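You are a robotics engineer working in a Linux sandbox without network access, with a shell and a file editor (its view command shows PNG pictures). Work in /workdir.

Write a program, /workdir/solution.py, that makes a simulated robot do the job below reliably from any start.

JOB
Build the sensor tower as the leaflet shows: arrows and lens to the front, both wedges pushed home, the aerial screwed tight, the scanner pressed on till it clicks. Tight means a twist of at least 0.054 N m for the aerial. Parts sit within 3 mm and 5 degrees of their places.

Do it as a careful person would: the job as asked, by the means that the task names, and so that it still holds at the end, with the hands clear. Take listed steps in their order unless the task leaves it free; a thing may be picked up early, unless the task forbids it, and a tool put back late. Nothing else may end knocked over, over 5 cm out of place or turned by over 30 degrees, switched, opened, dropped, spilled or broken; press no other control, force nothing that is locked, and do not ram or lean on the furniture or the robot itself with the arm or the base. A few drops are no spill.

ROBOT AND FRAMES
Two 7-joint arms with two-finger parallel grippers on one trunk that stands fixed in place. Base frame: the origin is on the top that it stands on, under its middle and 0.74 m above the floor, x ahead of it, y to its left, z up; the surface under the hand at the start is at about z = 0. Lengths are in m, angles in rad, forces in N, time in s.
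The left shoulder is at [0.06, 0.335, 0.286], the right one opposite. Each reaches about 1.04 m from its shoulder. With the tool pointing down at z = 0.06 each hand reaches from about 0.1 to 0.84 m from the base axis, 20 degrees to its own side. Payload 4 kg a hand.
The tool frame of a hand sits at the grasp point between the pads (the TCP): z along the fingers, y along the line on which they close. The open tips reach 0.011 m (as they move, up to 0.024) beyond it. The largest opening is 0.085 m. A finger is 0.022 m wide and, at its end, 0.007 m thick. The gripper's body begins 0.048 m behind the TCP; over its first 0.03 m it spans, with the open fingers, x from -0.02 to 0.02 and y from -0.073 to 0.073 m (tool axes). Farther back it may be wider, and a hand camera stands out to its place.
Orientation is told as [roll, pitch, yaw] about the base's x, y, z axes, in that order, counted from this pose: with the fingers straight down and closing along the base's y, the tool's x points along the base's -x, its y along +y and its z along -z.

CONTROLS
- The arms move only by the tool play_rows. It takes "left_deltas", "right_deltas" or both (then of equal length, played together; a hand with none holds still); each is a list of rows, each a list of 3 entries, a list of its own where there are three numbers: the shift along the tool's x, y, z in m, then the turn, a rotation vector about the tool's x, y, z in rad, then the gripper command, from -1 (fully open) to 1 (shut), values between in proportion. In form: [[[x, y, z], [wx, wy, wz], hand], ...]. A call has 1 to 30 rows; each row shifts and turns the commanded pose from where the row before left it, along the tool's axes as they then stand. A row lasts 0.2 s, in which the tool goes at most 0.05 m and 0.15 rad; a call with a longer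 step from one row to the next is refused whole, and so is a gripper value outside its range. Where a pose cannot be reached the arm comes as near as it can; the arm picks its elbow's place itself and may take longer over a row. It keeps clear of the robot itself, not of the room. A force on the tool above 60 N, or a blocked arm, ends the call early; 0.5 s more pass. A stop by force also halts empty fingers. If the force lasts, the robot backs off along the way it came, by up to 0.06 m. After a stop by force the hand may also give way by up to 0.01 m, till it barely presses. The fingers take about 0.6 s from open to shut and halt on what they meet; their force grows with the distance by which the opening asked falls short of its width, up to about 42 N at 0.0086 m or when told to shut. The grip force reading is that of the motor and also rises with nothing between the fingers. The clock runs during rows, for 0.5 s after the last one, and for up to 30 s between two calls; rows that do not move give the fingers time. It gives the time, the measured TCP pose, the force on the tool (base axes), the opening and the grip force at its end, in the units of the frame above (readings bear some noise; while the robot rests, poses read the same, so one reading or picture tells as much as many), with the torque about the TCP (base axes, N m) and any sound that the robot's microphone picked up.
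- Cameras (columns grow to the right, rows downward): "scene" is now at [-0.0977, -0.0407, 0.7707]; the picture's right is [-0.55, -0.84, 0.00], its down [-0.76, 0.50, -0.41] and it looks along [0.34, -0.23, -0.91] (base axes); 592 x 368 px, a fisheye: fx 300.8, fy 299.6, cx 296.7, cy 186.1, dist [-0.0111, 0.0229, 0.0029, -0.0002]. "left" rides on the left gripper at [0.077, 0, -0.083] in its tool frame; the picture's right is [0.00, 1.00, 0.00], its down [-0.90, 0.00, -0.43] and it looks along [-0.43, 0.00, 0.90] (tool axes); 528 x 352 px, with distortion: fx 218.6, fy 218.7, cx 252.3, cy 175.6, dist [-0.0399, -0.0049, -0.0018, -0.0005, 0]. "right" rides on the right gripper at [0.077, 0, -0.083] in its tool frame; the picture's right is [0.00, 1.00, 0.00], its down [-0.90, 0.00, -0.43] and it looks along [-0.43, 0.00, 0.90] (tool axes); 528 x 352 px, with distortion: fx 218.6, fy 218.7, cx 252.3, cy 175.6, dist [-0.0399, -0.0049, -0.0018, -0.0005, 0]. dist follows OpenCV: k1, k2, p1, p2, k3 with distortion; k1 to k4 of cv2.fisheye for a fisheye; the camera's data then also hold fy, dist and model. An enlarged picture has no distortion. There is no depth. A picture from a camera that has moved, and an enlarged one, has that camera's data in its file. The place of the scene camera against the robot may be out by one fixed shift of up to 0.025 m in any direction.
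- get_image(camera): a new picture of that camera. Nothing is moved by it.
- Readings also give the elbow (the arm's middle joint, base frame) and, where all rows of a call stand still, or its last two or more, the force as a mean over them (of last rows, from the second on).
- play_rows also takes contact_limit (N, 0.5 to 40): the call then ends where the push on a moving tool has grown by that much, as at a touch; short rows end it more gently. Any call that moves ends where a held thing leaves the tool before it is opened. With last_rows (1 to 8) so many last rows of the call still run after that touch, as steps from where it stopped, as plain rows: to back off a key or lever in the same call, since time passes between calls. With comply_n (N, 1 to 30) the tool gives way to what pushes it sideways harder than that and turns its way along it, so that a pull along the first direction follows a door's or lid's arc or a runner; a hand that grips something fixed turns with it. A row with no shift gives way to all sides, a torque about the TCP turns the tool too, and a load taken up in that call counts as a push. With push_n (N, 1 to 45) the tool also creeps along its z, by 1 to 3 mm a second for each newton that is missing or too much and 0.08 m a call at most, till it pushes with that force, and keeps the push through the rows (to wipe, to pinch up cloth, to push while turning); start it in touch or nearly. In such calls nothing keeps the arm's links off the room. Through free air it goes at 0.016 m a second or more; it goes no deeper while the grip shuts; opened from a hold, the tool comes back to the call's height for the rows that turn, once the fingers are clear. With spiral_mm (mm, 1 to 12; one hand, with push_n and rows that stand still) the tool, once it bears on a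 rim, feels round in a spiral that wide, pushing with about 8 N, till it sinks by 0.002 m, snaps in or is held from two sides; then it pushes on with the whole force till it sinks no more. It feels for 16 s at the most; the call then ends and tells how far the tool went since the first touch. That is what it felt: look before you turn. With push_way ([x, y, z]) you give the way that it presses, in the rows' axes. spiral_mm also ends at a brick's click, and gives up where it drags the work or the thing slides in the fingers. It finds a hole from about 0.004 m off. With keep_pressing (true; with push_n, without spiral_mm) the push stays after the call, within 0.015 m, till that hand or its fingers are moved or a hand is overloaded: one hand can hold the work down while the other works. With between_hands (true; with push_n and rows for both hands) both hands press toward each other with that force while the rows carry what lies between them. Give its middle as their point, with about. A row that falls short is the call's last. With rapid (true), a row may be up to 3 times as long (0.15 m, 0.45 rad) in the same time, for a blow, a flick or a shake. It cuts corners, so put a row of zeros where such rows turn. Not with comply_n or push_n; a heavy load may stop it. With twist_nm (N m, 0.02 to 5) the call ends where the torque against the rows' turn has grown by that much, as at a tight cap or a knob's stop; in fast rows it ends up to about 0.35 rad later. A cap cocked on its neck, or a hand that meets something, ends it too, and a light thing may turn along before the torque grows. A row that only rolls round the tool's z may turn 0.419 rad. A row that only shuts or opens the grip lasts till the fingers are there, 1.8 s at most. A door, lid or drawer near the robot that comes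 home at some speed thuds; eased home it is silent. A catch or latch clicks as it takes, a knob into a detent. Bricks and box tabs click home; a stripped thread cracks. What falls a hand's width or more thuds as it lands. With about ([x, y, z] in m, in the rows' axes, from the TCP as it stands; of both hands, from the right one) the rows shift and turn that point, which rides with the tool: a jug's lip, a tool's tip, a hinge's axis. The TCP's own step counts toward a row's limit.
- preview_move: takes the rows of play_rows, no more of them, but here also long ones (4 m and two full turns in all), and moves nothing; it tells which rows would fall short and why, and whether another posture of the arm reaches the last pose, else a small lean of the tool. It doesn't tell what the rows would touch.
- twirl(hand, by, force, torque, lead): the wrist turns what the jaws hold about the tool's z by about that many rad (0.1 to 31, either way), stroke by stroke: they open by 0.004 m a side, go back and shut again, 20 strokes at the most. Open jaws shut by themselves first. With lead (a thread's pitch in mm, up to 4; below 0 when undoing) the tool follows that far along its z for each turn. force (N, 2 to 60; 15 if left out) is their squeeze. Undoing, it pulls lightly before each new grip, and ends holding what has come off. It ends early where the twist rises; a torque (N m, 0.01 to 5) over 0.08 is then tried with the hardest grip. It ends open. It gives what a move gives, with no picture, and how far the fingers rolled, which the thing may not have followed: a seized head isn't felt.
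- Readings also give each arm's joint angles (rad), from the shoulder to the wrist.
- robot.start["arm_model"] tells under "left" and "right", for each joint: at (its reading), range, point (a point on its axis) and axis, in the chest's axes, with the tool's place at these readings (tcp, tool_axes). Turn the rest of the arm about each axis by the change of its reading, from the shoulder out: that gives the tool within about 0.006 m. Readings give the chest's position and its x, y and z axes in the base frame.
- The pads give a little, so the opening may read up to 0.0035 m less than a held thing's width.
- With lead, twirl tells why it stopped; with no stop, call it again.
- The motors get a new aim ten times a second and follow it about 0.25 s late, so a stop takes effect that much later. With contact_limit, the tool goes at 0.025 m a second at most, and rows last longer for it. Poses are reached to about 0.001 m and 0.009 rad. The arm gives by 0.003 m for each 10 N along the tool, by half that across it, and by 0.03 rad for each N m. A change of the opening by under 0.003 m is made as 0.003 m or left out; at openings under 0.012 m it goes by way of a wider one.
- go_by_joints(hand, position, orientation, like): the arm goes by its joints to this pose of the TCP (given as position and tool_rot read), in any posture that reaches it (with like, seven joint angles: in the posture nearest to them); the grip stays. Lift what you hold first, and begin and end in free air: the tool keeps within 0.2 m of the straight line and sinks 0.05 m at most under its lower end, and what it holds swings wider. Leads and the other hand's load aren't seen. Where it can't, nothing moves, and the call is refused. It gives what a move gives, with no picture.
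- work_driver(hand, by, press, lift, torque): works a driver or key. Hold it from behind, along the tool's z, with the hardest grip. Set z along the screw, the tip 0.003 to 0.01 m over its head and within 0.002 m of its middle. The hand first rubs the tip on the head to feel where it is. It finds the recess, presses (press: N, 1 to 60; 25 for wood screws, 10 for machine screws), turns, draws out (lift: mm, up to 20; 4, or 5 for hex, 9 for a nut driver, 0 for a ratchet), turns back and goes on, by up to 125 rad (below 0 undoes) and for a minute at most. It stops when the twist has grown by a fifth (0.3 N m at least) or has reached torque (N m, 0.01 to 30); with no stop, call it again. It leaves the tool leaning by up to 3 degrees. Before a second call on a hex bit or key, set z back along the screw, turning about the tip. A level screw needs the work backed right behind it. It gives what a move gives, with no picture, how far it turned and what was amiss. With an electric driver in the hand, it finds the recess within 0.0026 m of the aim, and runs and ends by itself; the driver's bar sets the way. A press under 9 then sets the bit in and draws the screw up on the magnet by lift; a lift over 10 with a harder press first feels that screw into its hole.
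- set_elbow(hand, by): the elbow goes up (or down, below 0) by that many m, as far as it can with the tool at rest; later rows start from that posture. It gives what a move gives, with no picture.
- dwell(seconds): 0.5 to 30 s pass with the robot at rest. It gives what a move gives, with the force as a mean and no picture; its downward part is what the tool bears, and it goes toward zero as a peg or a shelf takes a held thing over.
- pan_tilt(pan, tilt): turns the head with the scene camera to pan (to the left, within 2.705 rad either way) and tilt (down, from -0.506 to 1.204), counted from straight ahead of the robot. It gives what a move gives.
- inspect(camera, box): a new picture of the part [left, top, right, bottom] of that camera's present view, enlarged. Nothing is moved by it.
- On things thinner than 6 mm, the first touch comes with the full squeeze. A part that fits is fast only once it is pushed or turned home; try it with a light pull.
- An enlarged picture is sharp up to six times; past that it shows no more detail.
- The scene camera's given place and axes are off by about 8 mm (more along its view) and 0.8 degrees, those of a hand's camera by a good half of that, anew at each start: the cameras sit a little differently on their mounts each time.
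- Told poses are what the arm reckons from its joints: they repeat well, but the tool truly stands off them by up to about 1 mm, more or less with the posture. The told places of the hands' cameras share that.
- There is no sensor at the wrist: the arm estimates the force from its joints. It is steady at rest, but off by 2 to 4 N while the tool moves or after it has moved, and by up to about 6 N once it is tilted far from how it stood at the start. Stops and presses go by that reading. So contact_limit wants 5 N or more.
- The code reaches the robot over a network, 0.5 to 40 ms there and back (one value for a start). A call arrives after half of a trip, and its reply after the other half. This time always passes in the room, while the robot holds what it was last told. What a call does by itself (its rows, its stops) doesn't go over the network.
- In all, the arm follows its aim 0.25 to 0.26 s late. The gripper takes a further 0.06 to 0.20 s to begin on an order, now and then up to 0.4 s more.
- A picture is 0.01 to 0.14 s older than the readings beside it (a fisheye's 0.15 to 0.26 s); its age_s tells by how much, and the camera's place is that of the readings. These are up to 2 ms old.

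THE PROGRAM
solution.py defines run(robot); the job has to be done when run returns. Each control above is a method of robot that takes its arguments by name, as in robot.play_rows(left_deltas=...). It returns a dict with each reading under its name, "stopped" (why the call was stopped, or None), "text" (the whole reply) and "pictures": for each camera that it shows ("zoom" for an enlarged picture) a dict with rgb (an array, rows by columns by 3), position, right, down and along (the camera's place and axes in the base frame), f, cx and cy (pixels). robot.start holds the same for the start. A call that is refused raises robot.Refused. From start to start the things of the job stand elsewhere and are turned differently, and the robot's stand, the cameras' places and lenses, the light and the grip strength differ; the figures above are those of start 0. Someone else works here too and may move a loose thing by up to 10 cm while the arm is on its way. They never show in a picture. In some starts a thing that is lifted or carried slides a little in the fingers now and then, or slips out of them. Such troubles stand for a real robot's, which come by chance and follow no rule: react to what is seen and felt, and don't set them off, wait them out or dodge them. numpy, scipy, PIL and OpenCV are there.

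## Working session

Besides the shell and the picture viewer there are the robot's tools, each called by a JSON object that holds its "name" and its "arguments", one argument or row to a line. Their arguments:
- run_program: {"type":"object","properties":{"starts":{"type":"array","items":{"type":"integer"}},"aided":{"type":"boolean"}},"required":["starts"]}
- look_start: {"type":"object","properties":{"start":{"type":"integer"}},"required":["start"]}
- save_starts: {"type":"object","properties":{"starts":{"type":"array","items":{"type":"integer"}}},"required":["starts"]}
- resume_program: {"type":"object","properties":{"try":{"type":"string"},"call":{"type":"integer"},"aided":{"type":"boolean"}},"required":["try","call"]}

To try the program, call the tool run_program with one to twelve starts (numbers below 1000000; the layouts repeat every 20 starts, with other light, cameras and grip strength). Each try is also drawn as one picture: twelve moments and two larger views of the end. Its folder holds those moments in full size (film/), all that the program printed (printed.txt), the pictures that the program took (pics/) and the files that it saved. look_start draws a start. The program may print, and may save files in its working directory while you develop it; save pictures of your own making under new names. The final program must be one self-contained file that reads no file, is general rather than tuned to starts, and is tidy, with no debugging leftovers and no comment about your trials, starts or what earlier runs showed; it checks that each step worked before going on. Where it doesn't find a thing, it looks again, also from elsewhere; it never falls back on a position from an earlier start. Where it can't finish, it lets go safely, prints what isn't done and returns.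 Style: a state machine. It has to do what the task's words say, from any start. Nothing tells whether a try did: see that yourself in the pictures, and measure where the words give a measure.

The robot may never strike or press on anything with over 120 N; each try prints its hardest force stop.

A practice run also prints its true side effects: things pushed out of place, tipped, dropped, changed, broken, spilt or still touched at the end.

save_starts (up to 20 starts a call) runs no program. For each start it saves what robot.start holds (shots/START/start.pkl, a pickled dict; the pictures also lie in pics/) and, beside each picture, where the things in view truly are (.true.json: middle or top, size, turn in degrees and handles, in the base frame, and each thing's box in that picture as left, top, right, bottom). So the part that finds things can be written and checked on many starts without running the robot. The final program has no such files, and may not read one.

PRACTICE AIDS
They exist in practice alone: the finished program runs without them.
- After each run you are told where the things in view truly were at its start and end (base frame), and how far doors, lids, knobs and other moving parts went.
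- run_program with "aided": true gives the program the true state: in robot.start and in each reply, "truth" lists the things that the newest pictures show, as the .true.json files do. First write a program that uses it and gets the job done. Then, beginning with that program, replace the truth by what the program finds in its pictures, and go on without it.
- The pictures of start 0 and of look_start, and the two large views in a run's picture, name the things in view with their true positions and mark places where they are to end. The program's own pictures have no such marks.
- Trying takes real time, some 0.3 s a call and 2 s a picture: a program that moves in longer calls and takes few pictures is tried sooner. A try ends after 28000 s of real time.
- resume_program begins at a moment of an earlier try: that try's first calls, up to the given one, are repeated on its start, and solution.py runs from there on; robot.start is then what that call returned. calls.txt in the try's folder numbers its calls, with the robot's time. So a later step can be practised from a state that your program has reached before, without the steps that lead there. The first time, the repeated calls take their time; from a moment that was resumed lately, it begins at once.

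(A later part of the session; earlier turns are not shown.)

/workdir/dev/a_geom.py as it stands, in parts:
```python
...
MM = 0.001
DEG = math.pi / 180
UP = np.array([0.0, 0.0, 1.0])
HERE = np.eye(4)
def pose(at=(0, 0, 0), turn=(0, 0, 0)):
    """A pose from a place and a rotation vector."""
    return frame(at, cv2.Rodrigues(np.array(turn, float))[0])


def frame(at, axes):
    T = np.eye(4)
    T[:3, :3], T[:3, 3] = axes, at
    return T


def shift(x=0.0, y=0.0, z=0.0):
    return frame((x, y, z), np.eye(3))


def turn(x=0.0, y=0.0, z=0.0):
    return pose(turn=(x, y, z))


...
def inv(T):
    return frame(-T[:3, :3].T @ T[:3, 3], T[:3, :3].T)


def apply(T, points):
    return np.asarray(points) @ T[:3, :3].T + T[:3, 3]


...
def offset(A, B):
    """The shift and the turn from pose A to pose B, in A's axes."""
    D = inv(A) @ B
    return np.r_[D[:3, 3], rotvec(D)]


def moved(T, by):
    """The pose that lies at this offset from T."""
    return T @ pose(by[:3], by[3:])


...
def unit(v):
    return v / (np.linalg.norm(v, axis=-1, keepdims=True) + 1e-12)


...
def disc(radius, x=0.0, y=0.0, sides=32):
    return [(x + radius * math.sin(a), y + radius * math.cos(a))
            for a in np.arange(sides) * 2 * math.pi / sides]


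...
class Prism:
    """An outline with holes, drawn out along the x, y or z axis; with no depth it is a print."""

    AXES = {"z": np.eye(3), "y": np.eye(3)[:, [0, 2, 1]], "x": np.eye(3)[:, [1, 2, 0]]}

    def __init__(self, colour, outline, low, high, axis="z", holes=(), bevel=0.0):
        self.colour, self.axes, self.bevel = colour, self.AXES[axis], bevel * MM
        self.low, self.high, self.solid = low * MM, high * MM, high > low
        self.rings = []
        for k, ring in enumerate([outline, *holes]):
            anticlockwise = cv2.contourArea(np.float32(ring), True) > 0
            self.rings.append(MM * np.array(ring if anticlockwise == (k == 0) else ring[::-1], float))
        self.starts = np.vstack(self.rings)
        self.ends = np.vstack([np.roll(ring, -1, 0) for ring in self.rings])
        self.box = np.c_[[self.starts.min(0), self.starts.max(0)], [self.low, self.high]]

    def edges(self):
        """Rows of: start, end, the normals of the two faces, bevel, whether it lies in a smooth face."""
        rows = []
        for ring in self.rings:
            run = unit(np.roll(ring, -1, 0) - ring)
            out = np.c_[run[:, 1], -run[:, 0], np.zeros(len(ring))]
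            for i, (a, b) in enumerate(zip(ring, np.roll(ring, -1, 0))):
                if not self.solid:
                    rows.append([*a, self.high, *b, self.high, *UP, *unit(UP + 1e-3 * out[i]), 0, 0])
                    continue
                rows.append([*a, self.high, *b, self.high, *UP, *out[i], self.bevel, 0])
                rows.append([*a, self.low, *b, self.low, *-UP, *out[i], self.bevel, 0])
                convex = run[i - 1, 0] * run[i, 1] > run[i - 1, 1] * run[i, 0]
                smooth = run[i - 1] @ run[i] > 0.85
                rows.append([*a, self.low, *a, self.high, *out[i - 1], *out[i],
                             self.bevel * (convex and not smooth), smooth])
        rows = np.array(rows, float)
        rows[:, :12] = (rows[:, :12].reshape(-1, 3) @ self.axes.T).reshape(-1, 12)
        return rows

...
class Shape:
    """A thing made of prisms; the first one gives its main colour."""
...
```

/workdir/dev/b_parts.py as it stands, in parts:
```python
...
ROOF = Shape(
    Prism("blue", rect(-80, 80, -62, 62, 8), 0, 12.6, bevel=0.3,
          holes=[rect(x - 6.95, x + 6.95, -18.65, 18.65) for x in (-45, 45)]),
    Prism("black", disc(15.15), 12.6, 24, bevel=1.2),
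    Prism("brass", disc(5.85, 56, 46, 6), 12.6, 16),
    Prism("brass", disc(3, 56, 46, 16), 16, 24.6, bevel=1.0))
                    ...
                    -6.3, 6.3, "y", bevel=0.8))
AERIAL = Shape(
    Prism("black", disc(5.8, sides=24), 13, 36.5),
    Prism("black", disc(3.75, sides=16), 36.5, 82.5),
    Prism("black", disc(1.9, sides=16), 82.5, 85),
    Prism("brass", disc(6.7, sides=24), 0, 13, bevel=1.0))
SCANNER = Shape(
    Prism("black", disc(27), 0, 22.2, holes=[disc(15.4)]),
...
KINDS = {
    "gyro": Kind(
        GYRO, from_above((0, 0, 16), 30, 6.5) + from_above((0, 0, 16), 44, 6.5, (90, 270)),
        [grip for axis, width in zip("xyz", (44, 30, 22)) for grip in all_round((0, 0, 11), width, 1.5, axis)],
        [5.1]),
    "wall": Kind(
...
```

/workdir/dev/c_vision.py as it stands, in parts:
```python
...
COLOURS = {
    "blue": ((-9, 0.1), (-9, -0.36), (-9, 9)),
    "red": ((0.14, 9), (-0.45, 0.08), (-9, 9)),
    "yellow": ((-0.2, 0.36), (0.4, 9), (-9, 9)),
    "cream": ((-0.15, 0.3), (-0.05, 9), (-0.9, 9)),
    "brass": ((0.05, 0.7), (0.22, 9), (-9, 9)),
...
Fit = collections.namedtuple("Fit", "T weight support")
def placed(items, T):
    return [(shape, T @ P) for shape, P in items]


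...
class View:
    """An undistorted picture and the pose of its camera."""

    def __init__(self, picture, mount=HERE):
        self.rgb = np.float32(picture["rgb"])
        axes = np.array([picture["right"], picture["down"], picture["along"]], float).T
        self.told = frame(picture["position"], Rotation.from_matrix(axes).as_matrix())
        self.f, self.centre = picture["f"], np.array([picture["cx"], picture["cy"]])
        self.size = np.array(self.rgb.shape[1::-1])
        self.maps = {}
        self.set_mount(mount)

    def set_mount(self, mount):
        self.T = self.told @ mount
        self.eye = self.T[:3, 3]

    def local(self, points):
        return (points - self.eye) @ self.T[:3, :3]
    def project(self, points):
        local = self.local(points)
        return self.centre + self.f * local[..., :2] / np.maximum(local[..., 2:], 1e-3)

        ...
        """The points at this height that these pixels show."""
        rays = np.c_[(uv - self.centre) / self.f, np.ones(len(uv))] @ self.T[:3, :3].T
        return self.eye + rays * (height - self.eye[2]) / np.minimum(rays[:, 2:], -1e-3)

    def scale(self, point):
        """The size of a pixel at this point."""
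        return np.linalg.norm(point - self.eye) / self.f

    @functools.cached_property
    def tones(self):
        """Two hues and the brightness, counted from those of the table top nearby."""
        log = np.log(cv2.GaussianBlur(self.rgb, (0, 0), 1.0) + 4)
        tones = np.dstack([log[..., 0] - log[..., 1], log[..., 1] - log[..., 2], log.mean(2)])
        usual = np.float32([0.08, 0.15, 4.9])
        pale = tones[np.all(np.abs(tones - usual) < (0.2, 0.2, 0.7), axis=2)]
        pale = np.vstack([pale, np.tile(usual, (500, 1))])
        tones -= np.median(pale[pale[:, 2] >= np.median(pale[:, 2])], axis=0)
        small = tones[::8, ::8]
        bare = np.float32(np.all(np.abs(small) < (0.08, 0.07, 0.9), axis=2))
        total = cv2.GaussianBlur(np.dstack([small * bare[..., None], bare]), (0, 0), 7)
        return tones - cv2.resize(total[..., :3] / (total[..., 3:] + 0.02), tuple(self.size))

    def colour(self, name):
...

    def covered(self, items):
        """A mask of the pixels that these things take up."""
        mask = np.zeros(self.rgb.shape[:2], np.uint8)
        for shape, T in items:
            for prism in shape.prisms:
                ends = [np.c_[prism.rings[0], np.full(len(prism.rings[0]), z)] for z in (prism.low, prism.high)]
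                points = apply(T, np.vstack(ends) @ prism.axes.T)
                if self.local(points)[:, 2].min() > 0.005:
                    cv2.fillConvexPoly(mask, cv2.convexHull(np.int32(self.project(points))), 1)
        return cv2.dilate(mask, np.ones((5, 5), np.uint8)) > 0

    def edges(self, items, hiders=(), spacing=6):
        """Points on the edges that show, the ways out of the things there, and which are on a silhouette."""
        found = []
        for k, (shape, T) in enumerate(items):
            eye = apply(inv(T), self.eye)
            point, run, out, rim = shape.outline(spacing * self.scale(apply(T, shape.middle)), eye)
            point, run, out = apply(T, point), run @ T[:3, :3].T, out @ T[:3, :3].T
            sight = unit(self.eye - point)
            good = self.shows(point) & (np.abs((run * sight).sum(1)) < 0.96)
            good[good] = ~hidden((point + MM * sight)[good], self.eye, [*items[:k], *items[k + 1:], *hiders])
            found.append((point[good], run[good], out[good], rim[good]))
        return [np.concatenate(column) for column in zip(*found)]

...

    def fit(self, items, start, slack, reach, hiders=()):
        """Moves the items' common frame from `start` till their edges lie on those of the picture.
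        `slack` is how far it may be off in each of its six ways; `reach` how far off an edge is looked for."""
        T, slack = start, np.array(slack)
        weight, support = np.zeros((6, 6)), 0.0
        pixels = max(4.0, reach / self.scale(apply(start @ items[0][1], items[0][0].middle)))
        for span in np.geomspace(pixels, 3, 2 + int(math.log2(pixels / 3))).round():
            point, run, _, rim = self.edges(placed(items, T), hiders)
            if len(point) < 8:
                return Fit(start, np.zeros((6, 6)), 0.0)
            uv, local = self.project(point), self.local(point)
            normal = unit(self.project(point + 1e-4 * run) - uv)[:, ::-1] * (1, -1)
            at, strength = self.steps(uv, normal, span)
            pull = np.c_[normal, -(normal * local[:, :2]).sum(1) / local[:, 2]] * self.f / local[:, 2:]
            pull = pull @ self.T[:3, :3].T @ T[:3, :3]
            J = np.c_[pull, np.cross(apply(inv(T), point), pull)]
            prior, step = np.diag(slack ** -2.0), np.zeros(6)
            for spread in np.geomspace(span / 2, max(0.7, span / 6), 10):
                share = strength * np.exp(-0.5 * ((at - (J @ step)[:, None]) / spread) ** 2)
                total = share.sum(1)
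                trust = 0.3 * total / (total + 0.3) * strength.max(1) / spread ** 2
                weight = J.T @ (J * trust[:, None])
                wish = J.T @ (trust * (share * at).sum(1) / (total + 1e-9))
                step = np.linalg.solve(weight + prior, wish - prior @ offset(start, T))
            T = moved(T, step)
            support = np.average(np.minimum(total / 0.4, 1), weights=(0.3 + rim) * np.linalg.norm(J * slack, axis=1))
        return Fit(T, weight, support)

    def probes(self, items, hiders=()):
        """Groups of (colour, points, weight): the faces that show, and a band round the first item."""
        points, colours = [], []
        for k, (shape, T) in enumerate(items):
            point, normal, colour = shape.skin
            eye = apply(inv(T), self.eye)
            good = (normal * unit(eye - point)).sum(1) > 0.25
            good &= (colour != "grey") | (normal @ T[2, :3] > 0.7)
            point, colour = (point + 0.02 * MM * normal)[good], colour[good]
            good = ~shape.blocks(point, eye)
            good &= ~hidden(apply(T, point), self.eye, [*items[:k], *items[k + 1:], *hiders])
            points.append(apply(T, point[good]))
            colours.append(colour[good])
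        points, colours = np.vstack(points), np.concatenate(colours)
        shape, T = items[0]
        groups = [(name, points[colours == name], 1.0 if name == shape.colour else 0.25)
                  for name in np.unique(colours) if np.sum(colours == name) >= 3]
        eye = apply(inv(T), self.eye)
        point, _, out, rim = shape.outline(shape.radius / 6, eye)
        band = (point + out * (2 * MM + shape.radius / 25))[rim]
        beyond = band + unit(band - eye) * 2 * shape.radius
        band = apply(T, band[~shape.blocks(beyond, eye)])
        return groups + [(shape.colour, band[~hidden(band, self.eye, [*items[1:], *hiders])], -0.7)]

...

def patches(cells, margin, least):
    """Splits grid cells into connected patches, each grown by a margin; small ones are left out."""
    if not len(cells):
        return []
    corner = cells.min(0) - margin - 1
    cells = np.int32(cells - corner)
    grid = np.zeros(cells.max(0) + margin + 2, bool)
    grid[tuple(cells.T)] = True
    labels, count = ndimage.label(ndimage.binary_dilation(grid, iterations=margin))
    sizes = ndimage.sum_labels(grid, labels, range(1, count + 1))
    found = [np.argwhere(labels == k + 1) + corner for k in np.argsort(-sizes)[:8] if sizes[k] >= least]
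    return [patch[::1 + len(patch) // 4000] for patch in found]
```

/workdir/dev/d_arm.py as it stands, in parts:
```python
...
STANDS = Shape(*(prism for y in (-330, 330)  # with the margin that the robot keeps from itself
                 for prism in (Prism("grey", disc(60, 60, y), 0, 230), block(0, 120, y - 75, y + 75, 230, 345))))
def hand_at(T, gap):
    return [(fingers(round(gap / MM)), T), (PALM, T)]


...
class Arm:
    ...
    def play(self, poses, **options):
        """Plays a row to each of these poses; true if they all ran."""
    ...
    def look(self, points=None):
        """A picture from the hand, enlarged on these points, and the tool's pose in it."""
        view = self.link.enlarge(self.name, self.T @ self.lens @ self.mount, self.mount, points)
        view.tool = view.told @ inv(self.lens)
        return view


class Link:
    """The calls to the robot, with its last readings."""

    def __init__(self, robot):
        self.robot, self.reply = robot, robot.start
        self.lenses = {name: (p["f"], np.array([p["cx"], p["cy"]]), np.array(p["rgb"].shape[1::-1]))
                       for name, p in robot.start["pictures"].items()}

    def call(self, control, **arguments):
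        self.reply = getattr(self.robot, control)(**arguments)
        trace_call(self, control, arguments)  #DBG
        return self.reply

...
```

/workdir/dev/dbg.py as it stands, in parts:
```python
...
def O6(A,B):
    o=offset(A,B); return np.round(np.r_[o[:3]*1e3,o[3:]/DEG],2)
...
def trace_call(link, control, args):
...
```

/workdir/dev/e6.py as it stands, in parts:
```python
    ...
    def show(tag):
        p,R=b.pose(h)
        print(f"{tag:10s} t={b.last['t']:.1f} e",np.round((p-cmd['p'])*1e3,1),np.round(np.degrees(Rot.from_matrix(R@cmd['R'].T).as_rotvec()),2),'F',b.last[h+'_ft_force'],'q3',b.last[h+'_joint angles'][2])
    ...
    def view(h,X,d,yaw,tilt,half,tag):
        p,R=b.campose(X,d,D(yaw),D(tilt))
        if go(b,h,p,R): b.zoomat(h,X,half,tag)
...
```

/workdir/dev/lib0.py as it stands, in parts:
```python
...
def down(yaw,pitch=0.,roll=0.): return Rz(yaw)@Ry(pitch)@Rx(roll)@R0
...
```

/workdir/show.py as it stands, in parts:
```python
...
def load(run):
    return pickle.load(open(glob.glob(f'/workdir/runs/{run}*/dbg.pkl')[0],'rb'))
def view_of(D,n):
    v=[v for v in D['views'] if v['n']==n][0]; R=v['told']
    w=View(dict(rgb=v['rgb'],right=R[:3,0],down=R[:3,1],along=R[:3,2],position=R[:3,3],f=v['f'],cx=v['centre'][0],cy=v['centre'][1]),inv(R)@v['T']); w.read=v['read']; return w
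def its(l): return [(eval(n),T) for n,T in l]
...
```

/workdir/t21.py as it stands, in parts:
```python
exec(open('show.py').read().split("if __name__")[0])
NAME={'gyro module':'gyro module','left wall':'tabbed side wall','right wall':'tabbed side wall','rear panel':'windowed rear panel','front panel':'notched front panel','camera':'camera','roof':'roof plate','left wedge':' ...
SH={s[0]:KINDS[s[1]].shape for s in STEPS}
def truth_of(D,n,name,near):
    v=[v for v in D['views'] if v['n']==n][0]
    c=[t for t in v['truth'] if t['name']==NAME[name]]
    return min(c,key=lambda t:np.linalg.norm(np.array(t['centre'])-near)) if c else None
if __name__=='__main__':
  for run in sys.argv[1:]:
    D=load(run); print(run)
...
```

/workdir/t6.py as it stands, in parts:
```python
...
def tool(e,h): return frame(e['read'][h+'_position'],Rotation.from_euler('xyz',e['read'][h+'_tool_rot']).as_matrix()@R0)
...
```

View /workdir/m.png

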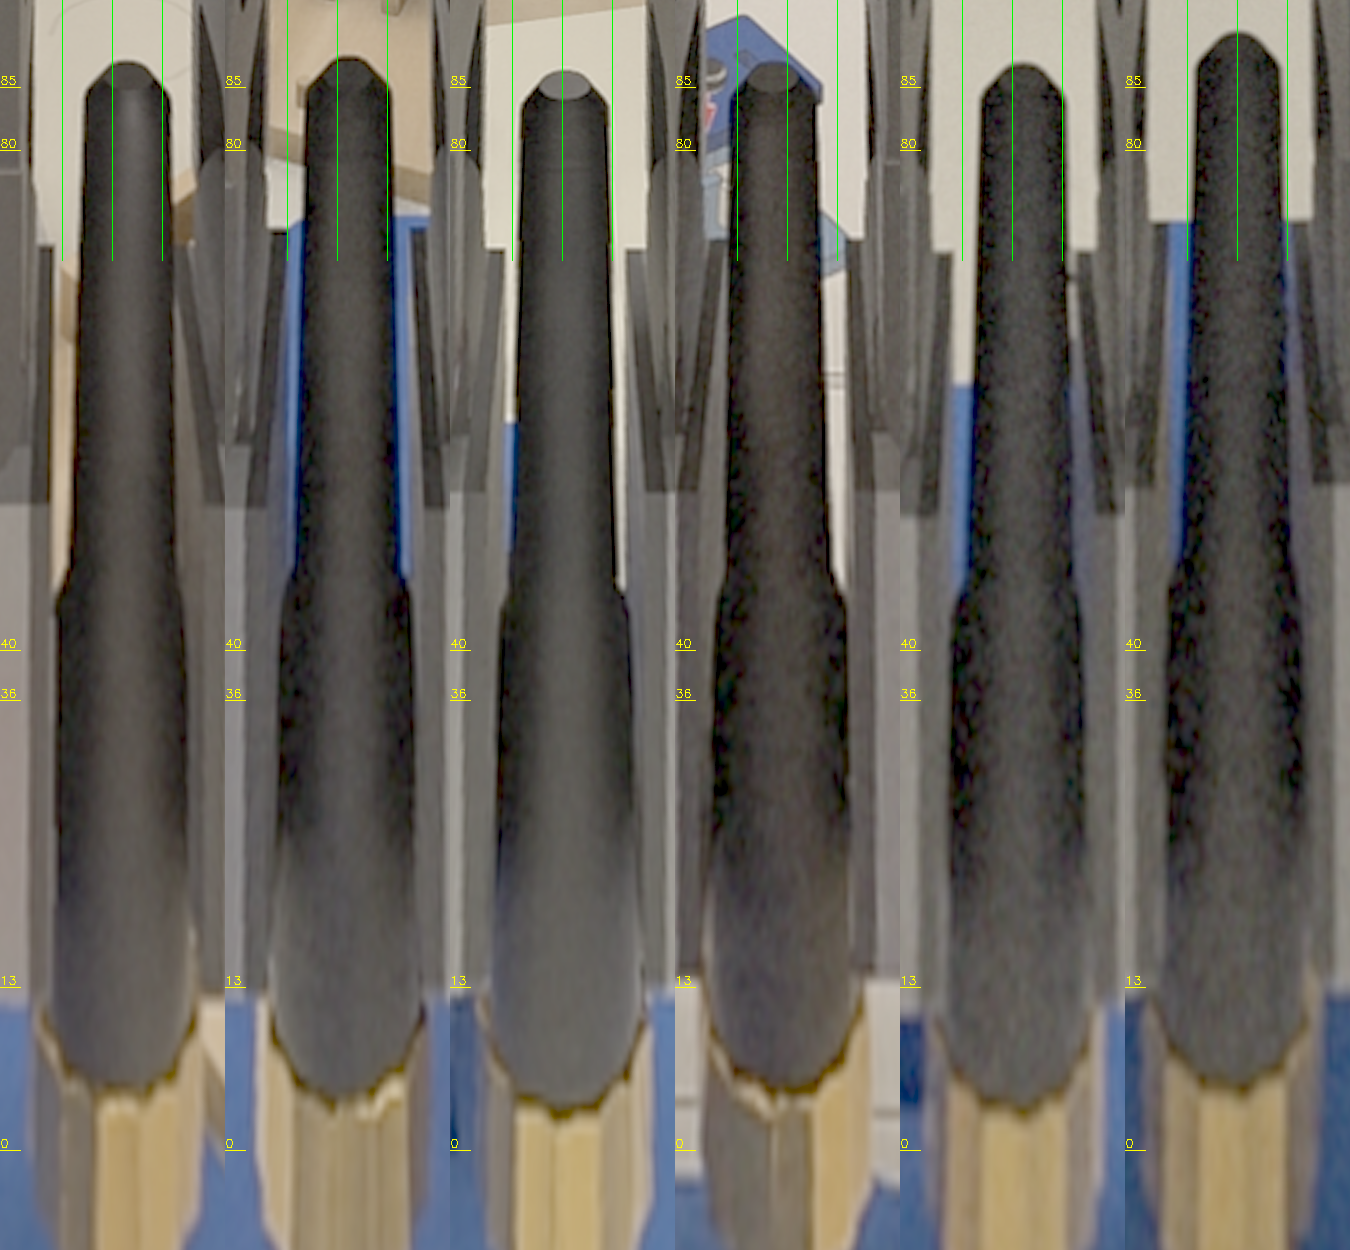

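```bash
cd /workdir; cp -r dev bak/dev_1000; python - <<'EOF'
s=open('dev/a_geom.py').read()
s=s.replace('''    """An outline with holes, drawn out along the x, y or z axis; with no depth it is a print."""''','''    """An outline with holes, drawn out along the x, y or z axis; with no depth it is a print.
    With a soft top, the edge round that shows only on the silhouette."""''')
s=s.replace('''holes=(), bevel=0.0):
        self.colour, self.axes, self.bevel = colour, self.AXES[axis], bevel * MM''','''holes=(), bevel=0.0, soft_top=False):
        self.colour, self.axes, self.bevel, self.soft_top = colour, self.AXES[axis], bevel * MM, soft_top''')
s=s.replace("rows.append([*a, self.high, *b, self.high, *UP, *out[i], self.bevel, 0])","rows.append([*a, self.high, *b, self.high, *UP, *out[i], self.bevel, self.soft_top])")
open('dev/a_geom.py','w').write(s)
s=open('dev/b_parts.py').read()
old=s[s.index("AERIAL = Shape("):s.index("SCANNER = Shape(")]
new='''AERIAL = Shape(
    *(Prism("black", disc(radius, sides=24), low, high, soft_top=True)
      for radius, low, high in ((5.7, 13, 28), (5.25, 26, 43.5), (3.9, 41, 64), (3.55, 62, 84), (2.1, 82, 85.5))),
    Prism("brass", disc(6.7, sides=24), 0, 13, bevel=0.5, soft_top=True))
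'''
open('dev/b_parts.py','w').write(s.replace(old,new))
EOF
cat > t27.py <<'EOF'
exec(open('t21.py').read().split("if __name__=='__main__'")[0])
def fits(view,h,hold):
    sh=SH[h['name']]; hiders=its(h['hiders']); tool=h['tool']; down=-tool[2,:3]
    pivot=pose(h['touch'],(0,math.atan2(down[0],down[2]),0)); items=[(sh,inv(pivot)@hold)]
    def fit(fall,pitch,play):
        start=tool@pivot@pose((0,0,fall*MM),(0,pitch*DEG,0))
        slack=np.array([play[0],1.5,play[1],0.2,play[2],3 if sh is ROOF else 0.4])
        found=view.fit(items,start,slack*np.repeat([MM,DEG],3),0.003,hiders)
        return view.fit(items,found.T,np.array([30,10,30,0.1,30,1])*1e-7,MM,hiders)
    h0=fit(0,0,(0.15,0.15,0.15))
    h1=max((fit(f,0,(0.15,2,0.15)) for f in (-3,0,3,6,9,12,15)),key=lambda f:f.support)
    return [(f.support,O6(tool@pivot,f.T)) for f in (h0,h1)]
if __name__=='__main__':
  rows=collections.defaultdict(list)
  for run in sys.argv[1:]:
    D=load(run); prev=None
    for h in D['held']:
        first=prev is None or prev['name']!=h['name'] or h['n']-prev['n']>8; prev=h
        if not first: continue
        v=view_of(D,h['n']); out=[]
        for fall in (0,2,5):
            (s0,o0),(s1,o1)=fits(v,h,inv(h['tool'])@shift(z=fall*MM)@h['tool']@h['hold'])
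            out+= [s0,s1,o1[2]-fall]
        rows[h['name'].replace('left ','').replace('right ','')].append(out)
  for k,r in rows.items():
    r=np.array(r); print(k); 
    print('  s0',r[:,0]); print('  gain0',r[:,1]-r[:,0]); print('  err0',r[:,2]); print('  gain2',r[:,4]-r[:,3]); print('  err5',r[:,8])
EOF
time python t27.py 022_start6 022_start7 022_start8 022_start9 022_start10 022_start11 022_start12 022_start13
```

```text
gyro module
  s0 [0.81 0.89 0.65 0.73 0.79 0.88 0.84 0.87]
  gain0 [-0.05  0.01  0.11  0.16  0.04 -0.01 -0.   -0.  ]
  err0 [ 0.35 -0.48 -0.56 -1.33 -0.68 -0.54 -0.76 -0.16]
  gain2 [ 0.19  0.31 -0.18 -0.02  0.03  0.37  0.27  0.39]
  err5 [ 0.36 -0.46 -0.56 -1.34 -0.7  -0.55 -0.74 -0.15]
wall
  s0 [0.74 0.73 0.87 0.93 0.89 0.89 0.88 0.89 0.64 0.92 0.91 0.9  0.72 0.84 0.93 0.93]
  gain0 [ 0.02  0.02 -0.   -0.    0.01  0.    0.02  0.01  0.25  0.   -0.01 -0.    0.06  0.01 -0.    0.  ]
  err0 [ 0.82  5.46 -0.04 -0.69 -0.45 -0.01 -0.41  0.08  3.15  0.12  0.42  0.08  0.51 -0.08  0.1   0.22]
  gain2 [0.1  0.13 0.11 0.08 0.14 0.22 0.05 0.18 0.26 0.2  0.16 0.14 0.1  0.19 0.1  0.09]
  err5 [ 0.73  0.32  0.01 -0.48 -0.2   0.05 -0.26  0.04  3.12  0.17  0.54 -0.03  0.79 -0.04  0.14  0.3 ]
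rear panel
  s0 [0.82 0.89 0.96 0.89 0.91 0.77 0.77]
  gain0 [ 0.04  0.08  0.01  0.06  0.   -0.    0.03]
  err0 [-0.42 -0.86  0.18  2.18  0.27  0.15  0.76]
  gain2 [0.19 0.13 0.23 0.26 0.23 0.13 0.14]
  err5 [-0.39 -0.81  0.23  2.47  0.36  0.3   0.7 ]
front panel
  s0 [0.79 0.8  0.82 0.95 0.94 0.88 0.91]
  gain0 [ 0.13  0.15  0.04 -0.   -0.    0.03  0.01]
  err0 [-1.27 -1.27  0.41  0.46 -0.52 -0.18 -0.14]
  gain2 [0.07 0.02 0.23 0.25 0.17 0.22 0.13]
  err5 [-1.22 -1.16  0.33  0.45 -0.28 -0.06 -0.84]
camera
  s0 [0.68 0.6  0.82 0.81 0.8  0.62 0.79]
  gain0 [ 0.08  0.2   0.    0.    0.01 -0.03  0.02]
  err0 [-0.43 -0.97 -0.09 -0.11 -0.24  0.2  -0.4 ]
  gain2 [0.28 0.03 0.42 0.39 0.38 0.22 0.32]
  err5 [-0.45 -0.96 -0.14 -0.11 -0.26  0.24 -0.37]
roof
  s0 [0.94 0.97 0.94 0.93 0.95 0.96 0.92]
  gain0 [ 0.    0.    0.    0.01 -0.   -0.    0.02]
  err0 [-0.07 -0.32 -0.1  -0.22 -0.04  0.07 -0.54]
  gain2 [0.23 0.01 0.19 0.08 0.19 0.28 0.08]
  err5 [-0.02 -0.34  0.04 -0.21 -0.07 -0.27 -0.53]
wedge
  s0 [0.69 0.81 0.86 0.76 0.79 0.56 0.59 0.64 0.74 0.93 0.81 0.75 0.89 0.95 0.71 0.71]
  gain0 [ 0.25  0.08  0.09  0.02  0.04  0.25  0.06  0.14 -0.    0.03 -0.02  0.13 -0.01 -0.01  0.21  0.02]
  err0 [-1.14 -0.69 -0.92 -0.38  0.31  0.63  1.55 -0.66  0.37 -1.08 -0.57 -0.21  0.18 -0.82 -0.93  0.25]
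  gain2 [-0.    0.38  0.12  0.43  0.29  0.37  0.03  0.3   0.42 -0.01  0.43  0.21  0.61  0.04  0.01  0.27]
  err5 [-1.17 -0.71 -0.91 -0.39  0.33  0.64  1.59 -0.65  0.39 -1.07 -0.59 -0.24  0.18 -0.81 -0.92  0.23]
aerial
  s0 [0.71 0.75 0.43 0.71 0.76 0.77]
  gain0 [0.   0.08 0.15 0.05 0.01 0.01]
  err0 [-0.13 -0.5   2.1  -0.32 -0.28  0.36]
  gain2 [0.21 0.31 0.17 0.28 0.17 0.34]
  err5 [ 1.55 -0.5   2.05 -0.38 -0.09  0.29]
scanner
  s0 [0.85 0.73 0.77]
  gain0 [ 0.    0.01 -0.  ]
  err0 [-0.38 -0.37  0.27]
  gain2 [0.01 0.14 0.3 ]
  err5 [-0.38 -0.32  0.27]
real	0m31.723s
user	0m31.604s
sys	0m0.284s
```

```bash
cd /workdir; cat > t27.py <<'EOF'
exec(open('t21.py').read().split("if __name__=='__main__'")[0])
def fits(view,h,hold):
    sh=SH[h['name']]; hiders=its(h['hiders']); tool=h['tool']; down=-tool[2,:3]
    pivot=pose(h['touch'],(0,math.atan2(down[0],down[2]),0)); items=[(sh,inv(pivot)@hold)]
    def fit(fall,pitch,play):
        start=tool@pivot@pose((0,0,fall*MM),(0,pitch*DEG,0))
        slack=np.array([play[0],1.5,play[1],0.7,play[2],3 if sh is ROOF else 0.4])
        found=view.fit(items,start,slack*np.repeat([MM,DEG],3),0.003,hiders)
        return view.fit(items,found.T,np.array([30,10,30,0.1,30,1])*1e-7,MM,hiders)
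    h0=fit(0,0,(0.15,0.15,0.15))
    h1=max((fit(f,0,(0.3,2,0.15)) for f in (-3,0,3,6,9,12,15)),key=lambda f:f.support)
    h2=max((fit(f,p,(2,3,5)) for f in (0,5,10) for p in (-15,-7,0,7,15)),key=lambda f:f.support)
    return [(f.support,O6(tool@pivot,f.T)) for f in (h0,h1,h2)],pivot
if __name__=='__main__':
  rows=collections.defaultdict(list)
  for run in sys.argv[1:]:
    D=load(run); prev=None
    for h in D['held']:
        first=prev is None or prev['name']!=h['name'] or h['n']-prev['n']>8; prev=h
        if not first: continue
        v=view_of(D,h['n']); out=[]
        ((s0,o0),(s1,o1),(s2,o2)),pv=fits(v,h,h['hold'])
        out+=[s0,s1,s2,o1[2],o0[3]]
        ((s0,o0),(s1,o1),(s2,o2)),pv=fits(v,h,pv@pose((0,0,-3*MM),(0,10*DEG,0))@inv(pv)@h['hold'])
        out+=[max(s0,s1),s2,o2[4]+10]
        rows[h['name'].replace('left ','').replace('right ','')].append(out)
  for k,r in rows.items():
    r=np.array(r); print(k); 
    print('  s1',r[:,1]); print('  fall',r[:,3]); print('  roll',r[:,4]); print('  free gain',r[:,2]-r[:,:2].max(1)); print('  turned: gain',r[:,6]-r[:,5]); print('  turned: err',r[:,7])
EOF
time python t27.py 022_start6 022_start7 022_start8 022_start9 022_start10 022_start11 022_start12
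```

```text
gyro module
  s1 [0.9  0.9  0.94 0.91 0.87 0.86 0.83]
  fall [-0.1  -0.55 -0.96 -1.49 -0.88 -0.5  -0.61]
  roll [ 0.13 -0.58  0.12  0.55  0.18  0.24  0.45]
  free gain [ 0.06  0.03 -0.01  0.01  0.01  0.05  0.09]
  turned: gain [0.42 0.17 0.45 0.22 0.38 0.18 0.15]
  turned: err [-1.2   2.59  0.54  2.01 -0.49  2.22  1.6 ]
wall
  s1 [0.8  0.84 0.87 0.93 0.91 0.89 0.89 0.91 0.89 0.92 0.91 0.9  0.87 0.85]
  fall [ 0.47  0.3  -0.11 -0.75 -0.62 -0.24 -0.66 -0.4   2.86 -0.06  0.33  0.2   0.44 -0.7 ]
  roll [ 0.23  0.03  0.01  0.13  0.16  0.05 -0.09  0.44  0.46  0.07  0.03  0.01  0.07  0.03]
  free gain [ 0.08  0.09 -0.   -0.   -0.01  0.01  0.02  0.01  0.    0.   -0.01 -0.    0.02  0.02]
  turned: gain [0.05 0.18 0.25 0.21 0.16 0.19 0.14 0.16 0.18 0.18 0.21 0.33 0.1  0.16]
  turned: err [ 8.48 -0.15 -0.23  0.    0.39  0.37  0.55  0.33  0.11  0.09 -0.05 -0.09  4.92  0.11]
rear panel
  s1 [0.92 0.97 0.96 0.95 0.92 0.78 0.83]
  fall [-0.53 -0.88  0.18  1.78  0.06  0.12  0.64]
  roll [-0.    0.01 -0.03  0.02  0.03  0.03 -0.04]
  free gain [-0.01 -0.   -0.    0.   -0.    0.09  0.09]
  turned: gain [0.26 0.36 0.32 0.33 0.23 0.25 0.21]
  turned: err [0.02 0.15 0.08 0.15 0.13 0.07 1.85]
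front panel
  s1 [0.93 0.95 0.94 0.95 0.91 0.93 0.93]
  fall [-1.12 -1.23  0.04  0.3  -0.08 -0.36 -0.12]
  roll [-0.28  0.22  0.22  0.23 -0.06  0.61  0.05]
  free gain [ 0.    0.01  0.01 -0.   -0.    0.01 -0.01]
  turned: gain [0.39 0.32 0.36 0.26 0.26 0.26 0.38]
  turned: err [ 0.13 -0.26 -0.09 -0.47  1.16 -0.1  -0.14]
camera
  s1 [0.76 0.81 0.85 0.86 0.81 0.83 0.86]
  fall [-0.55 -1.05 -0.26 -0.39 -0.28 -0.67 -0.71]
  roll [-0.05  0.62 -0.65 -0.04  0.4   0.37 -0.26]
  free gain [0.07 0.04 0.04 0.02 0.04 0.03 0.01]
  turned: gain [0.32 0.39 0.43 0.37 0.38 0.31 0.35]
  turned: err [2.41 1.93 2.08 2.16 2.06 2.19 2.21]
roof
  s1 [0.94 0.98 0.96 0.93 0.94 0.97 0.94]
  fall [-0.02 -0.33 -0.02 -0.16 -0.16 -0.18 -0.49]
  roll [ 0.3   0.06  0.09 -0.17 -0.13  0.19 -0.18]
  free gain [ 0.    0.    0.01  0.01 -0.01  0.    0.  ]
  turned: gain [0.4  0.64 0.41 0.48 0.35 0.29 0.37]
  turned: err [ 0.1  -0.05  0.08  0.07 -0.34 -0.01  0.17]
wedge
  s1 [0.98 0.94 0.98 0.85 0.8  0.81 0.85 0.78 0.76 0.96 0.95 0.93 0.91 0.98 0.93 0.75]
  fall [-1.39 -1.22 -1.13 -0.56  0.13  0.75 -1.12 -0.7   0.27 -1.18 -0.91 -0.91 -0.06 -0.93 -1.08  0.64]
  roll [-0.75  0.21  0.39 -0.64  0.14 -0.19 -0.81  0.4   0.4   0.26  0.75  0.24  0.27 -0.68 -0.52  0.  ]
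  free gain [ 0.01  0.01 -0.01  0.01  0.17  0.1   0.04  0.17  0.17  0.    0.01  0.01  0.04 -0.    0.    0.22]
  turned: gain [0.26 0.07 0.08 0.03 0.11 0.07 0.06 0.22 0.3  0.09 0.09 0.06 0.24 0.13 0.05 0.22]
  turned: err [-0.01 -0.33 -0.19 -0.53  0.09 17.68 -2.59  1.25  0.08 -0.18 -0.16  2.9   2.22 -0.04  0.06  2.31]
aerial
  s1 [0.82 0.83 0.71 0.78 0.82 0.83]
  fall [-0.26 -0.7   0.66 -0.37 -0.28  0.06]
  roll [ 0.42  0.4  -1.18  0.57 -0.75 -0.09]
  free gain [0.03 0.05 0.08 0.04 0.04 0.05]
  turned: gain [0.24 0.3  0.25 0.33 0.25 0.28]
  turned: err [-1.47 -1.61 -5.02 -2.05 -1.83 -1.84]
scanner
  s1 [0.86 0.82 0.79]
  fall [-0.5   0.13 -0.07]
  roll [ 0.08 -0.52  0.13]
  free gain [-0.   -0.04 -0.01]
  turned: gain [0.39 0.32 0.23]
  turned: err [0.19 0.32 0.66]
real	1m0.370s
user	1m0.332s
sys	0m0.200s
```

```bash
cd /workdir; grep -h "^   holder" runs/02*/notes.txt | awk '{print $2}' | sort -n | head -5 | tr '\n' ' '; echo; grep -h "^   loose" runs/02*/notes.txt | awk '{print $2}' | sort -n | head -12| tr '\n' ' '; echo; grep -h "^   tower" runs/02*/notes.txt | awk '{print $2}' | sort -n | head -12| tr '\n' ' '; echo; grep -h "twirl" runs/022_start{9,11,12}/notes.txt | cut -c1-260; cat > t28.py <<'EOF'
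exec(open('show.py').read().split("if __name__")[0])
for k,v in KINDS.items(): print(k,len(v.all_grips),v.turnings)
EOF
python t28.py
```

```text
1.52 1.52 1.53 1.53 1.54 
-0.11 -0.05 -0.03 -0.03 0.0 0.06 0.06 0.09 0.09 0.72 1.17 1.3 
0.88 1.08 1.09 1.16 1.22 1.28 1.35 1.36 1.4 1.42 1.43 1.43 
      #285 t=542.4 twirl left  {'by': 28.0, 'force': 20, 'torque': 0.08, 'lead': 1.0} p=[349.3  27.6 154.6] F=[-1.9, -0.4, -1.9] gap=0.0187 gf=0.1 ['fingers rolled: 15.359', 'strokes: 6'] [('fingers rolled', 15.359), ('strokes', 6)] 
      #286 t=602.8 twirl left  {'by': 28.0, 'force': 20, 'torque': 0.08, 'lead': 1.0} p=[349.6  28.  152. ] F=[-1.4, 0.0, 0.8] gap=0.0187 gf=0.0 ['fingers rolled: 9.652', 'strokes: 6', 'stopped: the twist at the wrist rose to the torque asked for'] [('fingers 
      #287 t=613.6 twirl left  {'by': 28.0, 'force': 20, 'torque': 0.08, 'lead': 1.0} p=[349.7  28.3 151.8] F=[-1.2, 1.3, 0.5] gap=0.0185 gf=0.1 ['fingers rolled: 0.035', 'strokes: 2', 'stopped: the twist at the wrist rose to the torque asked for'] [('fingers 
      #350 t=740.7 twirl right  {'by': 28.0, 'force': 20, 'torque': 0.08, 'lead': 1.0} p=[348.7  25.8 152.8] F=[1.5, -2.0, 1.1] gap=0.0187 gf=0.1 ['fingers rolled: 0.035', 'strokes: 2', 'stopped: the twist at the wrist rose to the torque asked for'] [('fingers
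      #299 t=596.2 twirl left  {'by': 28.0, 'force': 20, 'torque': 0.08, 'lead': 1.0} p=[354.4  71.1 153.8] F=[0.5, -3.9, -0.1] gap=0.0187 gf=0.1 ['fingers rolled: 17.104', 'strokes: 6'] [('fingers rolled', 17.104), ('strokes', 6)] 
      #300 t=645.4 twirl left  {'by': 28.0, 'force': 20, 'torque': 0.08, 'lead': 1.0} p=[354.3  69.5 152.9] F=[0.4, -2.5, 0.5] gap=0.0185 gf=0.1 ['fingers rolled: 7.871', 'strokes: 5', 'stopped: the twist at the wrist rose to the torque asked for'] [('fingers 
      #301 t=656.4 twirl left  {'by': 28.0, 'force': 20, 'torque': 0.08, 'lead': 1.0} p=[354.5  69.2 152.8] F=[0.8, -1.3, -0.6] gap=0.0187 gf=0.2 ['fingers rolled: 0.035', 'strokes: 2', 'stopped: the twist at the wrist rose to the torque asked for'] [('fingers
      #300 t=575.3 twirl right  {'by': 28.0, 'force': 20, 'torque': 0.08, 'lead': 1.0} p=[347.2 -23.5 155.4] F=[0.7, 0.5, 0.9] gap=0.0187 gf=0.0 ['fingers rolled: 15.882', 'strokes: 6'] [('fingers rolled', 15.882), ('strokes', 6)] 
      #301 t=627.9 twirl right  {'by': 28.0, 'force': 20, 'torque': 0.08, 'lead': 1.0} p=[346.3 -23.3 154.1] F=[0.0, 1.1, 1.2] gap=0.0187 gf=0.0 ['fingers rolled: 8.884', 'strokes: 5', 'stopped: the twist at the wrist rose to the torque asked for'] [('fingers 
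      #302 t=639.0 twirl right  {'by': 28.0, 'force': 20, 'torque': 0.08, 'lead': 1.0} p=[346.5 -23.1 154.1] F=[0.2, 0.5, 1.6] gap=0.0187 gf=0.1 ['fingers rolled: 0.035', 'strokes: 2', 'stopped: the twist at the wrist rose to the torque asked for'] [('fingers 
gyro 172 [0. 1. 1. 1. 1. 2.]
wall 164 [0. 1. 1. 1. 1. 2.]
rear panel 242 [0. 2. 2. 1. 1. 2.]
front panel 258 [0. 2. 2. 1. 1. 2.]
camera 110 [0. 1. 1. 2. 2. 2.]
roof 24 [0.]
wedge 190 [0. 1. 1. 1. 2.]
aerial 49 [0. 1.]
scanner 62 [0. 1. 2.]
```

```bash
cd /workdir; python - <<'EOF'
s=open('dev/c_vision.py').read()

s=s.replace('''    """An undistorted picture and the pose of its camera."""

    def __init__(self, picture, mount=HERE):''','''    """An undistorted picture, the pose of its camera, and the robot's parts that may be in it."""

    def __init__(self, picture, mount=HERE):''')
s=s.replace("        self.maps = {}\n        self.set_mount(mount)\n\n    def set_mount(self, mount):\n        self.T = self.told @ mount\n        self.eye = self.T[:3, 3]\n",
"        self.T = self.told @ mount\n        self.eye = self.T[:3, 3]\n        self.maps, self.robot = {}, []\n")

old=s[s.index("    def covered(self, items):"):s.index("    def edges(self, items")]
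new='''    def covered(self, items, colours=COLOURS):
        """A mask of the pixels taken up by the robot and by what has these colours in the items."""
        mask = np.zeros(self.rgb.shape[:2], np.uint8)
        prisms = [(prism, T) for shape, T in items for prism in shape.prisms if prism.colour in colours]
        for prism, T in prisms + [(prism, T) for shape, T in self.robot for prism in shape.prisms]:
            ends = [np.c_[prism.rings[0], np.full(len(prism.rings[0]), z)] for z in (prism.low, prism.high)]
            points = apply(T, np.vstack(ends) @ prism.axes.T)
            if self.local(points)[:, 2].min() > 0.005:
                cv2.fillConvexPoly(mask, cv2.convexHull(np.int32(self.project(points))), 1)
        return cv2.dilate(mask, np.ones((5, 5), np.uint8)) > 0

    def news(self, colour, known):
        """A map from -1 to 1 of how much each pixel speaks for a thing of this colour besides the known ones."""
        seen = self.colour(colour)
        seen = np.where(self.covered(known), np.maximum(seen, -0.5), seen)
        return np.float32(np.where(self.covered(known, (colour, "grey", "white")), np.minimum(seen, 0.1), seen))

'''
s=s.replace(old,new)
s=s.replace("[*items[:k], *items[k + 1:], *hiders])\n            found.append","[*items[:k], *items[k + 1:], *hiders])\n            found.append")
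s=s.replace('''        found = []
        for k, (shape, T) in enumerate(items):
            eye = apply(inv(T), self.eye)
            point, run, out, rim''','''        found, hiders = [], [*hiders, *self.robot]
        for k, (shape, T) in enumerate(items):
            eye = apply(inv(T), self.eye)
            point, run, out, rim''')
s=s.replace("        points, colours = [], []\n        for k, (shape, T) in enumerate(items):","        points, colours, hiders = [], [], [*hiders, *self.robot]\n        for k, (shape, T) in enumerate(items):")

old=s[s.index("    def fit(self, items, start"):s.index("    def probes(self")]
new='''    def pulls(self, items, T, span, hiders):
        """For each point on the edges of the items in the frame T: how it moves across its edge as the frame
        moves, the steps of colour near it, and whether it is on a silhouette."""
        point, run, _, rim = self.edges(placed(items, T), hiders)
        if len(point) < 4:
            return np.zeros((0, 6)), np.zeros((0, 4)), np.zeros((0, 4)), np.zeros(0)
        uv, local = self.project(point), self.local(point)
        normal = unit(self.project(point + 1e-4 * run) - uv)[:, ::-1] * (1, -1)
        pull = np.c_[normal, -(normal * local[:, :2]).sum(1) / local[:, 2]] * self.f / local[:, 2:]
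        pull = pull @ self.T[:3, :3].T @ T[:3, :3]
        return np.c_[pull, np.cross(apply(inv(T), point), pull)], *self.steps(uv, normal, span), rim

'''
s=s.replace(old,new)
s=s.replace('''def patches(cells''','''def fit(views, items, start, slack, reach, hiders=()):
    """Moves the items' common frame from `start` till their edges lie on those of the pictures.
    `slack` is how far it may be off in each of its six ways; `reach` how far off an edge is looked for."""
    T, slack = start, np.array(slack)
    pixels = max(4.0, reach / views[0].scale(apply(start @ items[0][1], items[0][0].middle)))
    for span in np.geomspace(pixels, 3, 2 + int(math.log2(pixels / 3))).round():
        J, at, strength, rim = map(np.concatenate, zip(*(view.pulls(items, T, span, hiders) for view in views)))
        if len(J) < 8:
            return Fit(start, np.zeros((6, 6)), 0.0)
        prior, step = np.diag(slack ** -2.0), np.zeros(6)
        for spread in np.geomspace(span / 2, max(0.7, span / 6), 10):
            share = strength * np.exp(-0.5 * ((at - (J @ step)[:, None]) / spread) ** 2)
            total = share.sum(1)
            trust = 0.3 * total / (total + 0.3) * strength.max(1) / spread ** 2
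            weight = J.T @ (J * trust[:, None])
            wish = J.T @ (trust * (share * at).sum(1) / (total + 1e-9))
            step = np.linalg.solve(weight + prior, wish - prior @ offset(start, T))
        T = moved(T, step)
    support = np.average(np.minimum(total / 0.4, 1), weights=(0.3 + rim) * np.linalg.norm(J * slack, axis=1))
    return Fit(T, weight, support)


def strongest(fits):
    return max(fits, key=lambda each: each.support)


def patches(cells''')
s+='''

class Heap:
    """Tries a shape in all ways on top of the known things, to explain what else the pictures show."""

    PITCH, CELLS = 0.003, 600  # the grid of the known things' heights, centred on the robot
    FACES = [turn(x=angle * DEG) for angle in (0, 90, 180, 270)] + [turn(y=angle * DEG) for angle in (90, 270)]

    def __init__(self, views, shape, known):
        self.views, self.shape, self.chance = views, shape, np.random.default_rng(0)
        self.heights = np.zeros((self.CELLS, self.CELLS))
        points = np.vstack([apply(T, each.cloud) for each, T in known])
        np.maximum.at(self.heights, self.cells(points), points[:, 2])
        self.heights = ndimage.minimum_filter(self.heights, 3)
        skins = [(prism.colour, prism.skin(shape.radius / 6)) for prism in shape.prisms if prism.solid]
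        self.skins = {colour: np.vstack([skin for name, skin in skins if name == colour]) - np.r_[shape.middle, 0, 0, 0]
                      for colour, _ in skins}
        self.feet = np.vstack([shape.wire - shape.middle, *(skin[:, :3] for skin in self.skins.values())])
        self.maps = [{colour: view.news(colour, known) for colour in self.skins} for view in views]

    def cells(self, points):
        cells = np.clip(np.int32(points[..., :2] / self.PITCH + self.CELLS / 2), 0, self.CELLS - 1)
        return cells[..., 0], cells[..., 1]

    def lay(self, R, spots):
        """Lowers the shape, in each of these turns, over each of these spots; gives its middles and the scores."""
        middles = np.c_[spots, np.zeros(len(spots))]
        feet = self.feet @ R.transpose(0, 2, 1) + middles[:, None]
        middles[:, 2] = (self.heights[self.cells(feet)] - feet[..., 2]).max(1)
        score = np.zeros(len(R))
        for colour, skin in self.skins.items():
            points, normals = skin[:, :3] @ R.transpose(0, 2, 1) + middles[:, None], skin[:, 3:] @ R.transpose(0, 2, 1)
            telling = (normals[..., 2] > 0.5) | (colour != "grey")
            for view, maps in zip(self.views, self.maps):
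                uv = np.float32(view.project(points))
                facing = np.maximum((normals @ unit(view.eye - middles)[..., None])[..., 0], 0) * telling
                score += (facing * cv2.remap(maps[colour], uv[..., 0], uv[..., 1], cv2.INTER_LINEAR)).sum(1)
        return middles, 4 * score / len(self.views) / sum(map(len, self.skins.values()))

    def guesses(self, centre, reach):
        """Pairs of a score and a pose within reach of the centre: the best found from each of many first turns."""
        found, size = [], self.shape.radius
        for face, yaw in itertools.product(self.FACES, range(0, 360, 30)):
            R, spot, score = (turn(z=yaw * DEG) @ face)[:3, :3], np.array(centre[:2]), -np.inf
            steps = [(0.05, reach / 2, min(1000, 100 + int(20 * (reach / size) ** 2)))]
            steps += [(0.3 * part, 0.25 * size * part, 40) for part in np.geomspace(1, 0.06, 14)]
            for angle, distance, count in steps:
                turns = Rotation.from_rotvec(self.chance.normal(0, angle, (count, 3)) * self.chance.random((count, 1)))
                turns = turns.as_matrix() @ R
                middles, scores = self.lay(turns, spot + self.chance.normal(0, distance, (count, 2)))
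                k = scores.argmax()
                if scores[k] > score:
                    R, spot, score, middle = turns[k], middles[k, :2], scores[k], middles[k]
            found.append((score, frame(middle, R) @ shift(*-self.shape.middle)))
        return sorted(found, key=lambda pair: -pair[0])
'''
open('dev/c_vision.py','w').write(s)

s=open('dev/a_geom.py').read()
s=s.replace('''    @functools.cached_property
    def wire(self):''','''    @functools.cached_property
    def cloud(self):
        """Points that cover the faces densely."""
        return np.vstack([prism.skin(2 * MM)[:, :3] for prism in self.prisms])

    @functools.cached_property
    def wire(self):''')
open('dev/a_geom.py','w').write(s)

s=open('dev/d_arm.py').read()
s=s.replace('''        view.tool = view.told @ inv(self.lens)
''','''        view.tool = view.told @ inv(self.lens)
        view.robot = [*hand_at(view.tool, self.gap), (STANDS, HERE)]
''')
s=s.replace('''    """The calls to the robot, with its last readings."""

    def __init__(self, robot):
        self.robot, self.reply = robot, robot.start''','''    """The calls to the robot, with its last readings and the sounds heard so far."""

    def __init__(self, robot):
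        self.robot, self.reply, self.sounds = robot, robot.start, []''')
s=s.replace('''        trace_call(self, control, arguments)  #DBG
''','''        self.sounds.append(str(self.reply.get("heard")))
        trace_call(self, control, arguments)  #DBG
''')
open('dev/d_arm.py','w').write(s)
EOF
grep -h "heard" runs/02*/notes.txt | sed 's/.*gf=[0-9.]* //' | cut -c1-150 | sort | uniq -c
```

```text
      5 ['heard: snap'] [('heard', 'snap')] 
```

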